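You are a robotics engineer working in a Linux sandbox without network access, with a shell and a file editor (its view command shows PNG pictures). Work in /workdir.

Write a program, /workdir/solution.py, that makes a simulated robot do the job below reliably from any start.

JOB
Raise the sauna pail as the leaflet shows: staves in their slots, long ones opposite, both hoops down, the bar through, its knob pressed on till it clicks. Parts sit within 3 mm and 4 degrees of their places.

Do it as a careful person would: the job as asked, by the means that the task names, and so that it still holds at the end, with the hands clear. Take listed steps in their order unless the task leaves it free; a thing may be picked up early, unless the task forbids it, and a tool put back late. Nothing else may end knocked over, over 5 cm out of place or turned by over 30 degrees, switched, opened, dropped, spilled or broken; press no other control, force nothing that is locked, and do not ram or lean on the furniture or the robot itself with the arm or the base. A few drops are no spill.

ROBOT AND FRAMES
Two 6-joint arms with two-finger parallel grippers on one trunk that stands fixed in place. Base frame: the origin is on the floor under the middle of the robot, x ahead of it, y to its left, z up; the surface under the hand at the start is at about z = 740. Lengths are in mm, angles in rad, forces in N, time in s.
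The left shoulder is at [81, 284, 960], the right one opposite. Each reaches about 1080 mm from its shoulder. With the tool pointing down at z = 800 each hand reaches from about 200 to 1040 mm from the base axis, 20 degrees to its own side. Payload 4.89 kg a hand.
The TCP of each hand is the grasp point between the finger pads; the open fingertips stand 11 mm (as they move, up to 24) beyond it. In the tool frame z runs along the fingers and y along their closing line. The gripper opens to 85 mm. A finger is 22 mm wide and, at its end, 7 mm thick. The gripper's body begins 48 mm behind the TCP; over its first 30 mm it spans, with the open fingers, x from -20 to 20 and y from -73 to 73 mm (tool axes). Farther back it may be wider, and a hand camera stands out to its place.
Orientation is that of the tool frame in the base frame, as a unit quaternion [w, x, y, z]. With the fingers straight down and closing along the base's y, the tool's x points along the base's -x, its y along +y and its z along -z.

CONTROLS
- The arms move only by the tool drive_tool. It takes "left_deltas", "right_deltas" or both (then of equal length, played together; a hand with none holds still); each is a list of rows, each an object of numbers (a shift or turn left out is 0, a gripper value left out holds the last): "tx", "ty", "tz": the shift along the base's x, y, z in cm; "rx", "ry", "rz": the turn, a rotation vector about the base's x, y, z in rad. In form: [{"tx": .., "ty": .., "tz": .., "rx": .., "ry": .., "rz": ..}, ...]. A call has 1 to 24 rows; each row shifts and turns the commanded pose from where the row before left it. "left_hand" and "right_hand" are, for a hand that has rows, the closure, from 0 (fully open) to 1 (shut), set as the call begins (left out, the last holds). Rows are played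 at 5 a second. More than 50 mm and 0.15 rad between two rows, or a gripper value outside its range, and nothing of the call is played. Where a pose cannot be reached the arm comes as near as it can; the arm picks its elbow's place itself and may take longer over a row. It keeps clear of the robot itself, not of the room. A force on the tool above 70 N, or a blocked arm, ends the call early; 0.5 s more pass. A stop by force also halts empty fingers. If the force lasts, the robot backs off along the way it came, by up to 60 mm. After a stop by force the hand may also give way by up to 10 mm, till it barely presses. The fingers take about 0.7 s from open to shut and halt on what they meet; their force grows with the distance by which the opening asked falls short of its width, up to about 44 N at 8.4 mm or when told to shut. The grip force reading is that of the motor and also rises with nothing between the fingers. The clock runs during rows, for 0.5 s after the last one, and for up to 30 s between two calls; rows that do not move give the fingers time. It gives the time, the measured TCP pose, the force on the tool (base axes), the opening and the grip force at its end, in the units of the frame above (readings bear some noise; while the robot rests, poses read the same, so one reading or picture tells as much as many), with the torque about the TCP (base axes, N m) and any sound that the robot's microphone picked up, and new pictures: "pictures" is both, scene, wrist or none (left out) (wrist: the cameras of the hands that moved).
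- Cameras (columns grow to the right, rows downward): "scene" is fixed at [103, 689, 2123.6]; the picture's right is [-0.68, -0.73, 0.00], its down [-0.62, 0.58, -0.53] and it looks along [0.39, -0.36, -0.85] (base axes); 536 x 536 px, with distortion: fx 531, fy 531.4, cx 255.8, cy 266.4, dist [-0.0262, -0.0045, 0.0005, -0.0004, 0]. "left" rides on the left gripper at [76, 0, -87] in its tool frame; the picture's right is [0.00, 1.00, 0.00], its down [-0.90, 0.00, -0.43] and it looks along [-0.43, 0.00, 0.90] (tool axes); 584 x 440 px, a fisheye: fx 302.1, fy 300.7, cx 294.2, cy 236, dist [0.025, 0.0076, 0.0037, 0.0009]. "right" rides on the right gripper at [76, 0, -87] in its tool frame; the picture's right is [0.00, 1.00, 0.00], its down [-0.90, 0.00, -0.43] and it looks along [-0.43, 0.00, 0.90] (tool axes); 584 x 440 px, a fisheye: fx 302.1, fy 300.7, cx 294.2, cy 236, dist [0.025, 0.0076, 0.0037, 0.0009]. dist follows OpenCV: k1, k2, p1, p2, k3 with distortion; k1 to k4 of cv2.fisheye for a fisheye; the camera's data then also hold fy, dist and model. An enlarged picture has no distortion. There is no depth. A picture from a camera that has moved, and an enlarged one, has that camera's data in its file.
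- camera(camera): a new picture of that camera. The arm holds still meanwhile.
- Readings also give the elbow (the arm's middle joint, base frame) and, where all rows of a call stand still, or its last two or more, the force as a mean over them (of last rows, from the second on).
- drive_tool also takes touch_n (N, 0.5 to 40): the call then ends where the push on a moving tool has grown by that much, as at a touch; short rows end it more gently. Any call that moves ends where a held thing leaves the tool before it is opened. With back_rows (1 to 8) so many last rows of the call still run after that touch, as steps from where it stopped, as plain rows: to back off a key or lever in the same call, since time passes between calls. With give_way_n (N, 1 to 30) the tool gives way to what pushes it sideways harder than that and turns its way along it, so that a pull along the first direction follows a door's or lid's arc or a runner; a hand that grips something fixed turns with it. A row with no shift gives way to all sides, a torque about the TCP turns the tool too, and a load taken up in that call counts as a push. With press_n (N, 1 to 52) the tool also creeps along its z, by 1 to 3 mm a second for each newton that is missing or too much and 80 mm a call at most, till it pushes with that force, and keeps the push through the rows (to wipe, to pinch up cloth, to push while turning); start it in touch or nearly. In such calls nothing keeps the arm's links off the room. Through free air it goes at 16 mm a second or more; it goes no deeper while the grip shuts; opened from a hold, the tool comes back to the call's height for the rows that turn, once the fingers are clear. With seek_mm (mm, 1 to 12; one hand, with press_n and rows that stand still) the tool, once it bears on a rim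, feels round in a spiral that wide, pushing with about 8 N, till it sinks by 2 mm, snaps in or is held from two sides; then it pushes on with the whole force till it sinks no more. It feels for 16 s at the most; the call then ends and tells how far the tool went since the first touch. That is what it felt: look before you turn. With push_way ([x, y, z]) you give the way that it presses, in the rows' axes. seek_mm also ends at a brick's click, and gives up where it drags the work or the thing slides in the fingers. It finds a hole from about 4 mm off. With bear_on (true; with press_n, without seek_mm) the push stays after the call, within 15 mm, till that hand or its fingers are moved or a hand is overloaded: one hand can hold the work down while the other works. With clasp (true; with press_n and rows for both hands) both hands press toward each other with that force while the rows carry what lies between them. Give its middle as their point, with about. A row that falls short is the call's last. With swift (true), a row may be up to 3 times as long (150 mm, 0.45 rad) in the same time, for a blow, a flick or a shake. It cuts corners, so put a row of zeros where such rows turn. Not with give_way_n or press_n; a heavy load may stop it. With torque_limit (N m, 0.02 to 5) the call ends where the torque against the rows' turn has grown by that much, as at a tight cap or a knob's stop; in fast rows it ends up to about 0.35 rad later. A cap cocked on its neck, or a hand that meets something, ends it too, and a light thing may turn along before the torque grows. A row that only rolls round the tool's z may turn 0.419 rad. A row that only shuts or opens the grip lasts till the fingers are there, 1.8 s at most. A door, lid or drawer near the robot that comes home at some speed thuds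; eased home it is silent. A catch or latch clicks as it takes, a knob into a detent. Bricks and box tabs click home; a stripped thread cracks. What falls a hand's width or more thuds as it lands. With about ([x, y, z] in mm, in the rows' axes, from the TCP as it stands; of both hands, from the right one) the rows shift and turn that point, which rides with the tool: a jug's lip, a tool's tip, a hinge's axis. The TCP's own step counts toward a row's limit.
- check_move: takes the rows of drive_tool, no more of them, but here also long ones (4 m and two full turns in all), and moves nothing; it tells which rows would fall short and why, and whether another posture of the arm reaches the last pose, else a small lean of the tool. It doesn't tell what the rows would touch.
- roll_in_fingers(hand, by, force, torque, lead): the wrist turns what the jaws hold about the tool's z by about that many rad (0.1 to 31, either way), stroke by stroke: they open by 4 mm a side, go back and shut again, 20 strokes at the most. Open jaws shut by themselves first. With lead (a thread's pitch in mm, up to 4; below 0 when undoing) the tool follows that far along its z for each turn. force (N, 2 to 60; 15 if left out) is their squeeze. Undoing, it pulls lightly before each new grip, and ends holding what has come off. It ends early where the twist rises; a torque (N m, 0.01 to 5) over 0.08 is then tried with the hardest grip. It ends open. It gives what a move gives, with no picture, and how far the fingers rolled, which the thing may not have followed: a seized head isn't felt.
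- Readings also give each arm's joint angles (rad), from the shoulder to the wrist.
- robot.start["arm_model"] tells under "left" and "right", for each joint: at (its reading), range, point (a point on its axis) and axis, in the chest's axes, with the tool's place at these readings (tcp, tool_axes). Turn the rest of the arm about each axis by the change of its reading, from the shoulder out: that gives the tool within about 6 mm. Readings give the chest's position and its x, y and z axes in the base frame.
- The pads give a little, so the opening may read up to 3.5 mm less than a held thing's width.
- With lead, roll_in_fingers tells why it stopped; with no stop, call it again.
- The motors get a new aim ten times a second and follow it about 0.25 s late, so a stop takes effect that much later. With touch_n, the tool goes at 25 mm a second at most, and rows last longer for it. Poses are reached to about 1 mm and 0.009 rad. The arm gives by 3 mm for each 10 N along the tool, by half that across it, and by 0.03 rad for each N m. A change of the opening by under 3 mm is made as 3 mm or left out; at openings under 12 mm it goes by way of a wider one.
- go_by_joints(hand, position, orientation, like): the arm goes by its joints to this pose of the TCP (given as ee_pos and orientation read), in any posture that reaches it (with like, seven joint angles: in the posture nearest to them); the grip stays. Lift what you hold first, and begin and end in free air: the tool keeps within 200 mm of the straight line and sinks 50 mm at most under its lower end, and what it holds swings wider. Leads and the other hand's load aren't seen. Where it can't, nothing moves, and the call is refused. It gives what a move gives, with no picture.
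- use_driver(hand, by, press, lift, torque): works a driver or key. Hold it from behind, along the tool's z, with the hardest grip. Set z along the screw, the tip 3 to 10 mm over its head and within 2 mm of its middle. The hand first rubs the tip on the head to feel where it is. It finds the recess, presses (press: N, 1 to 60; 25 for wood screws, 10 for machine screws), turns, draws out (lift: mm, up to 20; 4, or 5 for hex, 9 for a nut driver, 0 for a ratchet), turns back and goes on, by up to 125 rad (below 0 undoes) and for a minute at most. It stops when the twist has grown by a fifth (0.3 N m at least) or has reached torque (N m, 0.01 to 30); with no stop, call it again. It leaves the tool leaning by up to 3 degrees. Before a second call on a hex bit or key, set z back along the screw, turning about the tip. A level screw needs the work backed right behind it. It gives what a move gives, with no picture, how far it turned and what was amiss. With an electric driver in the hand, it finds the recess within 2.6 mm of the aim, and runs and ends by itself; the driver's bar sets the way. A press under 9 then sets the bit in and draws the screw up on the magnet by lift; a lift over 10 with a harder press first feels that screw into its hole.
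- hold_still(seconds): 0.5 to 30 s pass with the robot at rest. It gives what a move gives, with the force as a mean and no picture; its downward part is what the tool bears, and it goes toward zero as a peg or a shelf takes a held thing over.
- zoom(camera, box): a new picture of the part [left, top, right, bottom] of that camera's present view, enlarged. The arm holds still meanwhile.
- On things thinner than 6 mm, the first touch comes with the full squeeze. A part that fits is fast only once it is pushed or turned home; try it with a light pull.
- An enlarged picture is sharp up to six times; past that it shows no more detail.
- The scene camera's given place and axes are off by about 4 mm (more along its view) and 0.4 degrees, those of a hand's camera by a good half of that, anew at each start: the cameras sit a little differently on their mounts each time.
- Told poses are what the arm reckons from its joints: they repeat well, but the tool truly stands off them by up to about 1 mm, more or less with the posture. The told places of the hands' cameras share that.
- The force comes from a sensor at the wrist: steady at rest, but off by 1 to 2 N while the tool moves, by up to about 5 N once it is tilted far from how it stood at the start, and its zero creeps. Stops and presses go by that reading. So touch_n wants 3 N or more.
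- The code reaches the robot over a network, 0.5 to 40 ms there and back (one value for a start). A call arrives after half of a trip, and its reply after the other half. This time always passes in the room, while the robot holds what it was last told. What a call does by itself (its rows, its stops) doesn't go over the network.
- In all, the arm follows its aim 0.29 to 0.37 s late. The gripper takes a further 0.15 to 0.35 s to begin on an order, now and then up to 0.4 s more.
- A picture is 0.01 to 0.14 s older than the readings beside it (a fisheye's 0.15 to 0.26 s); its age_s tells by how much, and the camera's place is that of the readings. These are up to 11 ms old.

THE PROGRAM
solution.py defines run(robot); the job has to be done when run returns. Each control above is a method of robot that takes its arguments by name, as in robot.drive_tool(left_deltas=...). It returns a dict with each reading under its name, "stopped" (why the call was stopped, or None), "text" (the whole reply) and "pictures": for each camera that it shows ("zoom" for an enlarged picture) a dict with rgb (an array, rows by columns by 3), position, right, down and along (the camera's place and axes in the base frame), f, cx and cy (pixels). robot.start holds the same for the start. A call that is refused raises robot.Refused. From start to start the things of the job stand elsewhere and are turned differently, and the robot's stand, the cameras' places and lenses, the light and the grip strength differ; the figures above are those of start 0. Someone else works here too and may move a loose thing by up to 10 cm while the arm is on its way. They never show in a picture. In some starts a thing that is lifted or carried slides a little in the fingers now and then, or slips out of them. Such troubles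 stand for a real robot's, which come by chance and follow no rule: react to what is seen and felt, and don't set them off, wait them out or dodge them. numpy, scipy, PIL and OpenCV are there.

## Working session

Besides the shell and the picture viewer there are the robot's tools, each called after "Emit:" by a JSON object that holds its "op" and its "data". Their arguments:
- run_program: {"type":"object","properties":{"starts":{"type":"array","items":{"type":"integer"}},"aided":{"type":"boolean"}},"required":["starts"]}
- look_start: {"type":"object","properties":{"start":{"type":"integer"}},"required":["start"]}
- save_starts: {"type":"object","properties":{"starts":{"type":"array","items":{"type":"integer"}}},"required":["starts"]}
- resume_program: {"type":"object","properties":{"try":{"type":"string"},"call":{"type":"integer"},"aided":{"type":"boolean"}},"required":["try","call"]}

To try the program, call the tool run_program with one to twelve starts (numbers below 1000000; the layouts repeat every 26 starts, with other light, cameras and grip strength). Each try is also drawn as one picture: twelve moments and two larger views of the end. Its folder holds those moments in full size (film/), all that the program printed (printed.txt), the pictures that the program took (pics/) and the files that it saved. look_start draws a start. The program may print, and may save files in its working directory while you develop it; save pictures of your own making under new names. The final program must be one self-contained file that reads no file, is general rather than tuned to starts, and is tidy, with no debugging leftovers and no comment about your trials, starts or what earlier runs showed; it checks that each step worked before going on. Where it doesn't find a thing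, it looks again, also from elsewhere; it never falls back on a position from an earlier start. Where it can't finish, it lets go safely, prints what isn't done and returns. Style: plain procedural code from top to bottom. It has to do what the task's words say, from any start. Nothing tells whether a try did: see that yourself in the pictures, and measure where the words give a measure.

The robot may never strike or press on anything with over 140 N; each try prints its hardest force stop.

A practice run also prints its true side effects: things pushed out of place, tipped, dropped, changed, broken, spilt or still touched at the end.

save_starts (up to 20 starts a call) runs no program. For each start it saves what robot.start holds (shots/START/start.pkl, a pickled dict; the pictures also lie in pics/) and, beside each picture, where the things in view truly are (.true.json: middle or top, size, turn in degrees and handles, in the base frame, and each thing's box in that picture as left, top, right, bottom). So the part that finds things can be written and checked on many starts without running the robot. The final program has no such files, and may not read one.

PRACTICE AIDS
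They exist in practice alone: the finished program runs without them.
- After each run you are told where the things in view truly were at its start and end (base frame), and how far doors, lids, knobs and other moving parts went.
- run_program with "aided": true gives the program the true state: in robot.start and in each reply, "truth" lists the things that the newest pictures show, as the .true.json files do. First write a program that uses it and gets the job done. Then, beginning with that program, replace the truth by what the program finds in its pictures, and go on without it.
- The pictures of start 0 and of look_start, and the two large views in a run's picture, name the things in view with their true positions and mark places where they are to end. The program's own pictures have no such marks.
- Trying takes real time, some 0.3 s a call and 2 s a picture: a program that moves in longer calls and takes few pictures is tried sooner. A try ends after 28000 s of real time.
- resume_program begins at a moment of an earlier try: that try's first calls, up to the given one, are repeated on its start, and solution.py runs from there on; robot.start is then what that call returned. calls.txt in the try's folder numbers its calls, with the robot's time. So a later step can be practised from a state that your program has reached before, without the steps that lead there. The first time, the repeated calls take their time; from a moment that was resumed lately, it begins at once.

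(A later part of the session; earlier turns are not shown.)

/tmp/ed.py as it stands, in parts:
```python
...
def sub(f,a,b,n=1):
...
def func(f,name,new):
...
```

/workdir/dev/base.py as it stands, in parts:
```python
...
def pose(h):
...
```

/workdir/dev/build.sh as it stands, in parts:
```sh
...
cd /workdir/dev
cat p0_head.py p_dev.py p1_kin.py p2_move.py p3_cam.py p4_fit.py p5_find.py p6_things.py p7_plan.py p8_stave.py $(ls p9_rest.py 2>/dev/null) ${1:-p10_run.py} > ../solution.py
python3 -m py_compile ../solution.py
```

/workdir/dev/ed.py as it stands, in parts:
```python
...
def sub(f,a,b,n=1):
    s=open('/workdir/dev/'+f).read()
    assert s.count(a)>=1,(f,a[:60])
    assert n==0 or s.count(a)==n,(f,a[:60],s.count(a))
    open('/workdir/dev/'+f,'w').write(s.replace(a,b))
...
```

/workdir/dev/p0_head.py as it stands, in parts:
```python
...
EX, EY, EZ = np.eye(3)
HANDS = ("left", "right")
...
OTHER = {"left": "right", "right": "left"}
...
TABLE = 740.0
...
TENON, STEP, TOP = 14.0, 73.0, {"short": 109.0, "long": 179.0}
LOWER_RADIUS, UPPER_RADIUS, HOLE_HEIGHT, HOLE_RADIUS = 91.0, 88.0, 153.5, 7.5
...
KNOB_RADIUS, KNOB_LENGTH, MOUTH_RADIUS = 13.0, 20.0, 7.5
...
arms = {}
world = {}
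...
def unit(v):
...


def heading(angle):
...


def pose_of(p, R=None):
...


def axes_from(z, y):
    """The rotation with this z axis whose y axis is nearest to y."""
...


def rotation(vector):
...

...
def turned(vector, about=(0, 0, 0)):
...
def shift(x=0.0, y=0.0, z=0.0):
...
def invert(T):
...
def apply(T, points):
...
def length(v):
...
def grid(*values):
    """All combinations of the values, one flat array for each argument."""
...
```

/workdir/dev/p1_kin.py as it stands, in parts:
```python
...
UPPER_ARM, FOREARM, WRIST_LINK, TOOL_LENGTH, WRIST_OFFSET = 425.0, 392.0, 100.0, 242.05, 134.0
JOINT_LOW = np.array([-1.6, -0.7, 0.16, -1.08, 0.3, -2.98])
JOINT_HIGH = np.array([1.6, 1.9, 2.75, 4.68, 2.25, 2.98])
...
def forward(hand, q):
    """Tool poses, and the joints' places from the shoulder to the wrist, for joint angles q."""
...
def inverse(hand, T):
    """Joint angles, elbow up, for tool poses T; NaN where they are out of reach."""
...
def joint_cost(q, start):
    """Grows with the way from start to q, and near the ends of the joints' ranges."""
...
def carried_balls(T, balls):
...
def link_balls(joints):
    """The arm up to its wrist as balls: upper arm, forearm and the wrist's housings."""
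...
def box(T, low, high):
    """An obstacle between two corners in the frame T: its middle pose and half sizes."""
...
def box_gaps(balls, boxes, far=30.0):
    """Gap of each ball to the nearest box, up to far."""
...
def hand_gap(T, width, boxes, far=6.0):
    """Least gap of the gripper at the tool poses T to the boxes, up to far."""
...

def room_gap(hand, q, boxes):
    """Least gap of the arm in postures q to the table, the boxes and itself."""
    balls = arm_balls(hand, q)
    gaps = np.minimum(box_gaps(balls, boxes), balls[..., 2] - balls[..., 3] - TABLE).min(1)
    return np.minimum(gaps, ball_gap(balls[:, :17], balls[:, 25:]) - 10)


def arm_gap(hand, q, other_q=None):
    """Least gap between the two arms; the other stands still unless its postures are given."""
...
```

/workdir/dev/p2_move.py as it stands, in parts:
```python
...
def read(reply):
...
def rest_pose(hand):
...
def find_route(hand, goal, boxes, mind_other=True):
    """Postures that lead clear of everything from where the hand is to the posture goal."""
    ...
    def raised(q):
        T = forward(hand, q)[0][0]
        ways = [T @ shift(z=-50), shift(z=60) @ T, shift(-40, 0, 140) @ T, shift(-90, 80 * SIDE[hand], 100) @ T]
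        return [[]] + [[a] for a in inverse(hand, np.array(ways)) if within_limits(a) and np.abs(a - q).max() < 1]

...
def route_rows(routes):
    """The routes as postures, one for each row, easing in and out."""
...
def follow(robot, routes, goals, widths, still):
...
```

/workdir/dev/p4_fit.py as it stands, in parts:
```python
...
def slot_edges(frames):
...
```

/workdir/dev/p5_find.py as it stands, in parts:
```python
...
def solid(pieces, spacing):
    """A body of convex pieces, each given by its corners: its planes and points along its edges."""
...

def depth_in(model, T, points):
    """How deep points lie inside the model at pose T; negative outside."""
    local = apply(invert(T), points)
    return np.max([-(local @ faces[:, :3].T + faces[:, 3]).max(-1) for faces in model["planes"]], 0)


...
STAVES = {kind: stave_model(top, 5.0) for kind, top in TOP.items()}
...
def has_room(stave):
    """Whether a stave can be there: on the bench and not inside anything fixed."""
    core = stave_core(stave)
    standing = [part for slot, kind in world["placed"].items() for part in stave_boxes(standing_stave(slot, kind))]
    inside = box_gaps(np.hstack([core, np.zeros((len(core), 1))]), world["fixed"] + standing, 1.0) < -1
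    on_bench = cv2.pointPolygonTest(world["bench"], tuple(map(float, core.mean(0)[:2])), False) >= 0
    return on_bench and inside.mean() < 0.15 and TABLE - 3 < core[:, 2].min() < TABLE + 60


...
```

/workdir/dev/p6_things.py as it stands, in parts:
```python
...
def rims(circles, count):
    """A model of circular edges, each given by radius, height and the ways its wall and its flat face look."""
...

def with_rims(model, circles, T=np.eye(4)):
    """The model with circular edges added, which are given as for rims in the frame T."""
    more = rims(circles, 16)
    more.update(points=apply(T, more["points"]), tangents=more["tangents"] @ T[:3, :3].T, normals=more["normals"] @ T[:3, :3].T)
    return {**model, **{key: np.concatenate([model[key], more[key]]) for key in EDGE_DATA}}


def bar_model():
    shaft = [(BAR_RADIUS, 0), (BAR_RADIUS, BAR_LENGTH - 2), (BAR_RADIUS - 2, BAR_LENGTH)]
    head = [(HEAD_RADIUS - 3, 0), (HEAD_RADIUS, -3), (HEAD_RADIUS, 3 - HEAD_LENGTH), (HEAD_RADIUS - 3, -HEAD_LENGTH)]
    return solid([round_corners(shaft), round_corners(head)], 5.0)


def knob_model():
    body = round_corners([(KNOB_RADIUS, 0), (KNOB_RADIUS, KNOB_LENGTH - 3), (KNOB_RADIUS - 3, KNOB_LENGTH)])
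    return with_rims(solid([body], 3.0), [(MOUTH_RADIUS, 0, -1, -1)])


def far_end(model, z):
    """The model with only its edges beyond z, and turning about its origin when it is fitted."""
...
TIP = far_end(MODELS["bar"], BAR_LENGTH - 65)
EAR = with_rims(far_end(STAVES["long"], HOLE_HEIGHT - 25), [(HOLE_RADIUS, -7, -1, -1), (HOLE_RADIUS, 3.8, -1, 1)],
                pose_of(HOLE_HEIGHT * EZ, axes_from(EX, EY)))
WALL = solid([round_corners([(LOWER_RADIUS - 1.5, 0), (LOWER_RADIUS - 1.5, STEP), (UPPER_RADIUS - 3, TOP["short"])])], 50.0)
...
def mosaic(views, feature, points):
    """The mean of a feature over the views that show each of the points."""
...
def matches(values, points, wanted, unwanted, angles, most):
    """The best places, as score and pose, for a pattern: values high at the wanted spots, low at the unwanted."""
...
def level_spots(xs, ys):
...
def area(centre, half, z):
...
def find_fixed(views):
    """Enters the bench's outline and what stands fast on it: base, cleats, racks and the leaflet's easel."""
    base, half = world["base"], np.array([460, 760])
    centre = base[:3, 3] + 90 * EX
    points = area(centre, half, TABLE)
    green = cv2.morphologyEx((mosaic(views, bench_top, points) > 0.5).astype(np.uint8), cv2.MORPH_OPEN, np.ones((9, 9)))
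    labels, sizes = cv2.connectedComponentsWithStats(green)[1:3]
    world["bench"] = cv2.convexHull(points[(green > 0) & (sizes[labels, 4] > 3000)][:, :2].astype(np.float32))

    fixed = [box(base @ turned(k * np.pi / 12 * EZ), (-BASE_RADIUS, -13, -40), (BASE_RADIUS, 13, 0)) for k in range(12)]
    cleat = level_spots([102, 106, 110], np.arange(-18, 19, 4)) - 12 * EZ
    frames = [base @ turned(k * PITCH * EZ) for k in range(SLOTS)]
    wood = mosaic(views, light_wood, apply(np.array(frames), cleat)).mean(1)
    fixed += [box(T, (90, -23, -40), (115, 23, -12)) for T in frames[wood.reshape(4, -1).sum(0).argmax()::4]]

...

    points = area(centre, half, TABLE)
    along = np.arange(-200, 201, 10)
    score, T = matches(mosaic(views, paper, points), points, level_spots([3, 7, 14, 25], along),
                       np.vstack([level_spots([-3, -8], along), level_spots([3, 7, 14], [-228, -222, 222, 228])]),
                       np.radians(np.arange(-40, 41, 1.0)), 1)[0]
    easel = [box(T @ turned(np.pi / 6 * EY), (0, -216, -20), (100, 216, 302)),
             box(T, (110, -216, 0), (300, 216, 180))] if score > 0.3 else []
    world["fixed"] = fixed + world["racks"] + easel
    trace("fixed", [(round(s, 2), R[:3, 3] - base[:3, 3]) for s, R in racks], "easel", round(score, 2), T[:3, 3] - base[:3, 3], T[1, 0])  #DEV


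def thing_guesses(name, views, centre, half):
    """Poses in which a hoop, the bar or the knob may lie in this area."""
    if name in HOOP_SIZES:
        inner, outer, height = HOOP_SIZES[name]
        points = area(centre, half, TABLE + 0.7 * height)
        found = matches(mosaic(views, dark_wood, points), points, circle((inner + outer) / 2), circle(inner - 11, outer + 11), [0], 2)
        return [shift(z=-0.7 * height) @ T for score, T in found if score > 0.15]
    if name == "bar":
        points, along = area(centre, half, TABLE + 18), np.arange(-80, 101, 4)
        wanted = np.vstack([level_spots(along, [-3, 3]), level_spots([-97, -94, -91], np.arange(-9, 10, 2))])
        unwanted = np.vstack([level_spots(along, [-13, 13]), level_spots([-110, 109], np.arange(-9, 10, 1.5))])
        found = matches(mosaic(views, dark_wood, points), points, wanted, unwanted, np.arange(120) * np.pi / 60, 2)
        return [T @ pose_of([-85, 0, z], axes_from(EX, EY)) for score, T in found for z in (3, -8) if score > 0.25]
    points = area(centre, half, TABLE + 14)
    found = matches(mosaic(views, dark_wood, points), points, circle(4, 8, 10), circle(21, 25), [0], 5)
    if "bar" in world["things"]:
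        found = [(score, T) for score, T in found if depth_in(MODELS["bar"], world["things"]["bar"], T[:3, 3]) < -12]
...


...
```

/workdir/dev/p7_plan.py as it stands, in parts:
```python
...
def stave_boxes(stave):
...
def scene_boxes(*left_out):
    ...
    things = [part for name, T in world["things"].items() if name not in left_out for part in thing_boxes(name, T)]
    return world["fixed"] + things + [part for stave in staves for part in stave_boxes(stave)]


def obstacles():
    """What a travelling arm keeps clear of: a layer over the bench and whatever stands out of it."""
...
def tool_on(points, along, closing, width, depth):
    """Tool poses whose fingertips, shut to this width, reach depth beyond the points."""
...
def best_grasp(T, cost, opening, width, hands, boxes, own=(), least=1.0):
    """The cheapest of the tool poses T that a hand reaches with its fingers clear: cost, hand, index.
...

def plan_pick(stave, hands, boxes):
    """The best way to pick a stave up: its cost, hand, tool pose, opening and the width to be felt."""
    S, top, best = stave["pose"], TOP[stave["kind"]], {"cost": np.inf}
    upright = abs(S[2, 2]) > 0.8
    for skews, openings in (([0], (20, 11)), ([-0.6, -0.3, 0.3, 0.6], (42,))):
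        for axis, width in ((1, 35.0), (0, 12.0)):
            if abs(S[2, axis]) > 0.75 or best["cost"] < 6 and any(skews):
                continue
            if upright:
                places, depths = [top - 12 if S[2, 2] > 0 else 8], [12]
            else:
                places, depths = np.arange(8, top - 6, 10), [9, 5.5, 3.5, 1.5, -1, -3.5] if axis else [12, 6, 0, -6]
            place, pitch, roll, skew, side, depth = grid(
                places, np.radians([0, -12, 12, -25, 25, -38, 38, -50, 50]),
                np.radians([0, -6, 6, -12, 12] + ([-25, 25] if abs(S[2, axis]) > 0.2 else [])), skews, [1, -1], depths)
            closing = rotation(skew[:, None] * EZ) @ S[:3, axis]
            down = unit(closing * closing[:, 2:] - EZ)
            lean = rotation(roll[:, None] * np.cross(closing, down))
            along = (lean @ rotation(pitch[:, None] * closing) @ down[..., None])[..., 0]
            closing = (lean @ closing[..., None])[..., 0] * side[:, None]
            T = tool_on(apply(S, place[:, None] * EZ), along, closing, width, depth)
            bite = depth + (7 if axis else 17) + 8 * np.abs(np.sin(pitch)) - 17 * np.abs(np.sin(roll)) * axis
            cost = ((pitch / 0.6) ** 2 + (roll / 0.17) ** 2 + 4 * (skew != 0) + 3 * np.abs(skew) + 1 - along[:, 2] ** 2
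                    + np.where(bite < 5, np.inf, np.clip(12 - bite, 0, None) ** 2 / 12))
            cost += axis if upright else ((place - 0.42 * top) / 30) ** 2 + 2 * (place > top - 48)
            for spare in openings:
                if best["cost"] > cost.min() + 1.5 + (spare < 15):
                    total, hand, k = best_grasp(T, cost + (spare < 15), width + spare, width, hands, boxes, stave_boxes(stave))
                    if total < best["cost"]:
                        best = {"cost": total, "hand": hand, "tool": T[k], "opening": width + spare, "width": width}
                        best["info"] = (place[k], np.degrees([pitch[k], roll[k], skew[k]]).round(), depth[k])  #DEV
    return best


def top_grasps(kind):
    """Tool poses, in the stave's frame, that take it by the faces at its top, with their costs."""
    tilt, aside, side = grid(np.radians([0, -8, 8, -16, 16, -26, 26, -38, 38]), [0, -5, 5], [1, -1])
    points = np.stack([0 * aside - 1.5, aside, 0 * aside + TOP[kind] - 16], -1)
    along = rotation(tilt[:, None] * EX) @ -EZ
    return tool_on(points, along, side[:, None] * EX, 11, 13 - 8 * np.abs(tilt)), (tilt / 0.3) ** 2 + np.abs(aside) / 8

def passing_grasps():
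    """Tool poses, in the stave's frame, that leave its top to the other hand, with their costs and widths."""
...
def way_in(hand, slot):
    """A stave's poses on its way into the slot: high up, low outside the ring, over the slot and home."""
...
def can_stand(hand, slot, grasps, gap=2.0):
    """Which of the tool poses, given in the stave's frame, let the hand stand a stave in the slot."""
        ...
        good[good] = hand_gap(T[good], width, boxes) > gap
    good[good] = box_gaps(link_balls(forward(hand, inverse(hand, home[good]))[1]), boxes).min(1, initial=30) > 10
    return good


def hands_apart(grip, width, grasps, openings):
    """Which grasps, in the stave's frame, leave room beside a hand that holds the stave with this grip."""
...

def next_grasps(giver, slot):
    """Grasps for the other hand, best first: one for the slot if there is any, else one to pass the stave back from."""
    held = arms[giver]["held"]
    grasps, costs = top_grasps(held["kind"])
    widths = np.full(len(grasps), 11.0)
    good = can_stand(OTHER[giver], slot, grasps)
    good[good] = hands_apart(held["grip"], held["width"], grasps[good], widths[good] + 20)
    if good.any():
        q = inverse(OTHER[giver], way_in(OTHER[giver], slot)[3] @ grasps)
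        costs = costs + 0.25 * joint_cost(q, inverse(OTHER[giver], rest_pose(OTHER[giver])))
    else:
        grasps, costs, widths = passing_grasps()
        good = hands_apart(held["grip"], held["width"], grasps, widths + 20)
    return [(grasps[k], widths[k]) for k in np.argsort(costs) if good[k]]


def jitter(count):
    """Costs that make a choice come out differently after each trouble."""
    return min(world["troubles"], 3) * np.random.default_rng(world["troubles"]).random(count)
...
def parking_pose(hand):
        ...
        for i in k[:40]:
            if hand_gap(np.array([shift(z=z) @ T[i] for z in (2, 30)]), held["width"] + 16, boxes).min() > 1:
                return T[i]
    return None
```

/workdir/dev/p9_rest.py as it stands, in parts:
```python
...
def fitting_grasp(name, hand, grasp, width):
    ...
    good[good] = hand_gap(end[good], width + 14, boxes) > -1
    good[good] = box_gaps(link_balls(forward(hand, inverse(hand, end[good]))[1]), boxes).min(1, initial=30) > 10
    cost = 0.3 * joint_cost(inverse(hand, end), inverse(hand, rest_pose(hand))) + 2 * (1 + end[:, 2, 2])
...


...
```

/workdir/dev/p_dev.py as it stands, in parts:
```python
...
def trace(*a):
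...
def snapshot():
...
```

```bash
cd /workdir; cat > tmp/edit1.py <<'E'
import sys; sys.path.insert(0,'/workdir/dev')
from ed import sub, func
func('p1_kin.py','within_limits','''
def wrist_clear(q):
    """Whether the forearm and the wrist's housings stay well above the bench."""
    forearm = q[..., 1] + q[..., 2]
    wrist = SHOULDER_HEIGHT + UPPER_ARM * np.cos(q[..., 1]) + FOREARM * np.cos(forearm)
    return np.minimum(wrist, wrist - WRIST_LINK * np.sin(forearm - q[..., 3])) > TABLE + 95


def within_limits(q):
    return ((q > JOINT_LOW) & (q < JOINT_HIGH)).all(-1) & wrist_clear(q)
''')
sub('p1_kin.py',"JOINT_LOW =","SHOULDER_HEIGHT = 960.0\nJOINT_LOW =")
func('p2_move.py','travel','''
def travel(robot, goals, widths=None, still=1):
    """Takes one hand or both through free air to tool poses. Tells whether they got there.

    Both go at once if they can, else one after the other; a hand that is in the way goes to its rest pose first.
    """
    widths, boxes = widths or {}, obstacles()
    ends = {hand: inverse(hand, T)[0] for hand, T in goals.items()}
    if not all(wrist_clear(q) for q in ends.values()):
        return False
    if len(goals) == 2:
        routes = {hand: find_route(hand, ends[hand], boxes, mind_other=False) for hand in HANDS}
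        if all(routes.values()):
            q = route_rows(routes)
            gaps = arm_gap("left", q["left"], q["right"])
            if gaps.min() > min(45, gaps[0] - 2, gaps[-1] - 2):
                return follow(robot, routes, goals, widths, still)
    waiting = list(goals)
    movable = [hand for hand in sorted(HANDS, key=lambda hand: hand in goals) if not arms[hand]["engaged"]]
    while waiting:
        moves = [(hand, goals[hand]) for hand in waiting] + [(hand, rest_pose(hand)) for hand in movable]
        for hand, T in moves:
            end = inverse(hand, T)[0]
            route = find_route(hand, end, boxes) if arm_gap(hand, end)[0] > 15 else None
            if route:
                break
        else:
            trace("travel failed", {h: T[:3, 3] for h, T in goals.items()}, ends, world["calls"]); world["goals"] = goals; snapshot()  #DEV
            return False
        arrives = T is goals.get(hand)
        if not follow(robot, {hand: route}, {hand: T}, widths if arrives else {}, still):
            trace("travel cut short", hand, T[:3, 3], world["calls"])  #DEV
            return False
        waiting = [other for other in goals if (not arrives if other == hand else other in waiting)]
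        movable = [other for other in movable if arrives or other != hand]
    return True
''')

# ---- models
func('p5_find.py','depth_in','''
def joined(parts):
    """One model of several, each given with its pose."""
    whole = {"planes": [faces @ invert(T) for model, T in parts for faces in model["planes"]],
             "shares": np.concatenate([model["shares"] for model, _ in parts])}
    for key in ("corners", "points"):
        whole[key] = np.concatenate([apply(T, model[key]) for model, T in parts])
    for key in ("tangents", "normals"):
        whole[key] = np.concatenate([model[key] @ T[:3, :3].T for model, T in parts])
    return whole


def depth_in(model, T, points):
    """How deep points lie inside the model at pose T; negative outside."""
    local = apply(invert(T), points)
    return np.max([-(local @ faces[:, :3].T + faces[:, 3]).max(-1) for faces in model["planes"]], 0)
''')
s=open('/workdir/dev/p6_things.py').read()
a=s.index('def with_rims'); b=s.index('def bar_model')
s=s[:a]+'''def slot_model():
    points, tangents = slot_edges([np.eye(4)])
    return {"planes": [], "corners": points, "points": points, "tangents": tangents, "shares": np.full(len(points), 2.0),
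            "normals": np.stack([np.cross(EZ, tangents), 0 * tangents + EZ], 1)}


'''+s[b:]
open('/workdir/dev/p6_things.py','w').write(s)
sub('p6_things.py',"with_rims(solid([body], 3.0), [(MOUTH_RADIUS, 0, -1, -1)])","joined([(solid([body], 3.0), np.eye(4)), (rims([(MOUTH_RADIUS, 0, -1, -1)], 16), np.eye(4))])")
sub('p6_things.py','''EAR = with_rims(far_end(STAVES["long"], HOLE_HEIGHT - 25), [(HOLE_RADIUS, -7, -1, -1), (HOLE_RADIUS, 3.8, -1, 1)],
                pose_of(HOLE_HEIGHT * EZ, axes_from(EX, EY)))''','''BORE = rims([(HOLE_RADIUS, -7, -1, -1), (HOLE_RADIUS, 3.8, -1, 1)], 16), pose_of(HOLE_HEIGHT * EZ, axes_from(EX, EY))
EAR = far_end(joined([(STAVES["long"], np.eye(4)), BORE]), HOLE_HEIGHT - 25)
SLOT = slot_model()
STANDING = {kind: far_end(STAVES[kind], 4) for kind in STAVES}''')
sub('p6_things.py','''stands fast on it: base, cleats, racks and the leaflet's easel."""''','''stands fast on it: base, cleats and racks."""''')
s=open('/workdir/dev/p6_things.py').read()
a=s.index('''
    points = area(centre, half, TABLE)
    along = np.arange(-200'''); b=s.index('def thing_guesses')
s=s[:a]+'''    world["fixed"] = fixed + world["racks"]
    trace("fixed", [(round(s, 2), R[:3, 3] - base[:3, 3]) for s, R in racks])  #DEV


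def find_easel(views):
    """Enters the easel that bears the leaflet, by the sheet's lower edge."""
    points, along = area(world["base"][:3, 3] + 90 * EX, np.array([460, 760]), TABLE), np.arange(-200, 201, 10)
    score, T = matches(mosaic(views, paper, points), points, level_spots([3, 7, 14, 25], along),
                       np.vstack([level_spots([-3, -8], along), level_spots([3, 7, 14], [-228, -222, 222, 228])]),
                       np.radians(np.arange(-40, 41, 1.0)), 1)[0]
    if score > 0.3:
        world["easel"] = [box(T @ turned(np.pi / 6 * EY), (0, -216, -20), (100, 216, 302)),
                          box(T, (110, -216, 0), (300, 216, 180))]
    trace("easel", round(score, 2), T[:3, 3] - world["base"][:3, 3], T[1, 0])  #DEV


'''+s[b:]
open('/workdir/dev/p6_things.py','w').write(s)
sub('p5_find.py','world["fixed"] + standing, 1.0)','world["fixed"] + world["easel"] + standing, 1.0)')
sub('p7_plan.py','return world["fixed"] + things + [part for stave in staves for part in stave_boxes(stave)]',
 'return world["fixed"] + world["easel"] + world["bumps"] + things + [part for stave in staves for part in stave_boxes(stave)]')

# ---- planning
func('p7_plan.py','plan_pick','''
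def plan_pick(stave, hands, boxes):
    """The best way to pick a stave up: its cost, hand, tool pose, opening and the width to be felt."""
    S, top, best = stave["pose"], TOP[stave["kind"]], {"cost": np.inf}
    upright = abs(S[2, 2]) > 0.8
    for axis, width in ((1, 35.0), (0, 12.0)):
        if abs(S[2, axis]) > 0.75:
            continue
        if upright:
            places, depths = [top - 12 if S[2, 2] > 0 else 8], [12]
        else:
            places, depths = np.arange(8, top - 6, 10), [9, 6.1, 5, 3.5, 1.5, -1, -3.5] if axis else [12, 6, 0, -6]
        place, pitch, roll, side, depth = grid(
            places, np.radians([0, -12, 12, -25, 25, -38, 38, -50, 50]),
            np.radians([0, -6, 6, -12, 12] + ([-25, 25] if abs(S[2, axis]) > 0.2 else [])), [1, -1], depths)
        closing = S[:3, axis]
        down = unit(closing * closing[2] - EZ)
        lean = rotation(roll[:, None] * np.cross(closing, down))
        along = lean @ rotation(pitch[:, None] * closing) @ down
        T = tool_on(apply(S, place[:, None] * EZ), along, lean @ closing * side[:, None], width, depth)
        bite = depth + (7 if axis else 17) + 8 * np.abs(np.sin(pitch)) - 17 * np.abs(np.sin(roll)) * axis
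        cost = ((pitch / 0.6) ** 2 + (roll / 0.17) ** 2 + 1 - along[:, 2] ** 2
                + np.where(bite < 5, np.inf, np.clip(13.5 - bite, 0, None) ** 2 / 16))
        cost += axis if upright else ((place - 0.42 * top) / 30) ** 2 + 2 * (place > top - 48)
        for spare in (20, 11):
            if best["cost"] > cost.min() + 1.5 + (spare < 15):
                total, hand, k = best_grasp(T, cost + (spare < 15), width + spare, width, hands, boxes, stave_boxes(stave))
                if total < best["cost"]:
                    best = {"cost": total, "hand": hand, "tool": T[k], "opening": width + spare, "width": width}
                    best["info"] = (place[k], np.degrees([pitch[k], roll[k]]).round(), depth[k])  #DEV
    return best


def drag_ways(stave, boxes):
    """Shifts along the bench that take a lying stave into more room, the most promising first."""
    S, top = stave["pose"], TOP[stave["kind"]]
    angle, far = grid(np.arange(24) * np.pi / 12, [30, 45, 65, 90])
    ways = far[:, None] * heading(angle)
    body = np.vstack([np.stack(grid([0], [-11, 0, 11], np.linspace(6, top - 6, 14), [6]), -1), [0, 0, -8, 6]])
    body = carried_balls(S, body)
    gaps = box_gaps(carried_balls(pose_of(np.linspace(0, 1, 9)[:, None, None] * ways), body), boxes, 1.0).min(2)
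    middle, across = apply(S, 0.42 * top * EZ), unit(np.cross(EZ, S[:3, 2]))
    fingers = [np.append(middle + side * across + along * S[:3, 2] + 5 * EZ, 8) for side in (-26, 26) for along in (-10, 10)]
    room = box_gaps(carried_balls(pose_of(ways), np.array(fingers)), boxes, 3.0).min(1)
    inside = np.array([cv2.pointPolygonTest(world["bench"], tuple(end[:2]), True) > 70 for end in middle + ways])
    nearer = length((middle + ways - world["base"][:3, 3])[:, :2]) < min(190, length((middle - world["base"][:3, 3])[:2]))
    cost = far / 30 - room + 4 * nearer + 3 * np.clip(np.minimum(gaps[0], 0) - gaps.min(0), 0, None) + jitter(len(far))
    return [(cost[k], ways[k]) for k in np.argsort(cost) if inside[k]]


def plan_drag(stave, boxes):
    """The best way to draw a stave along with the shut fingertips: its cost, hand, tool pose and shift."""
    S, top = stave["pose"], TOP[stave["kind"]]
    place, tilt, lean, roll = grid(top * np.array([0.45, 0.3, 0.6, 0.15, 0.8]), [0, 0.3, 0.6], *2 * [np.arange(8) * np.pi / 4])
    along = rotation(tilt[:, None] * heading(lean)) @ -EZ
    spots = apply(S, place[:, None] * EZ) + (7 * abs(S[2, 0]) + 17 * abs(S[2, 1]) + 10 * np.sin(tilt))[:, None] * EZ
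    T = tool_on(spots, along, heading(roll), 0, 0)
    cost = np.where((tilt > 0) | (lean == 0), ((place - 0.45 * top) / 25) ** 2 + (tilt / 0.3) ** 2, np.inf)
    for way_cost, way in drag_ways(stave, boxes)[:4] if abs(S[2, 2]) < 0.8 else []:
        clear = np.all([hand_gap(pose_of(t * way) @ T, 0, boxes, 2.0) > 1 for t in (0.5, 1)], 0)
        total, hand, k = best_grasp(T, np.where(clear, cost, np.inf), 0, 0, {hand: 0 for hand in HANDS}, boxes)
        if hand:
            return {"cost": total + way_cost, "hand": hand, "tool": T[k], "way": way}
    return {"cost": np.inf}
''')
func('p7_plan.py','next_grasps','''
def next_grasps(giver, slot):
    """Grasps for the other hand, best first: one for the slot if there is any, else one to pass the stave back from.

    With no slot they are grasps by the sides, from which the stave can be laid down.
    """
    held, taker = arms[giver]["held"], OTHER[giver]
    grasps, costs = top_grasps(held["kind"])
    widths = np.full(len(grasps), 11.0)
    good = np.zeros(len(grasps), bool) if slot is None else can_stand(taker, slot, grasps)
    good[good] = hands_apart(held["grip"], held["width"], grasps[good], widths[good] + 20)
    if good.any():
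        costs = costs + 0.25 * joint_cost(inverse(taker, way_in(taker, slot)[3] @ grasps), inverse(taker, rest_pose(taker)))
    else:
        grasps, costs, widths = passing_grasps()
        good = hands_apart(held["grip"], held["width"], grasps, widths + 20) & ((widths > 30) | (slot is not None))
    return [(grasps[k], widths[k]) for k in np.argsort(costs) if good[k]]
''')
sub('p7_plan.py','''            if hand_gap(np.array([shift(z=z) @ T[i] for z in (2, 30)]), held["width"] + 16, boxes).min() > 1:
                return T[i]''','''            if (hand_gap(np.array([shift(z=z) @ T[i] for z in (2, 30)]), held["width"] + 16, boxes).min() > 1
                    and links_gap(hand, T[i], boxes)[0] > 15):
                return T[i]''')
sub('p7_plan.py','box_gaps(link_balls(forward(hand, inverse(hand, home[good]))[1]), boxes).min(1, initial=30) > 10','links_gap(hand, home[good], boxes) > 10')
sub('p9_rest.py','box_gaps(link_balls(forward(hand, inverse(hand, end[good]))[1]), boxes).min(1, initial=30) > 10','links_gap(hand, end[good], boxes) > 10')
sub('p1_kin.py','''def room_gap(''','''def links_gap(hand, T, boxes):
    """Least gap of the arm, up to its wrist, to the boxes at each of the tool poses T."""
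    return box_gaps(link_balls(forward(hand, inverse(hand, T))[1]), boxes).min(1, initial=30)


def room_gap(''')
E
python3 tmp/edit1.py
```

```text
(no output)
```

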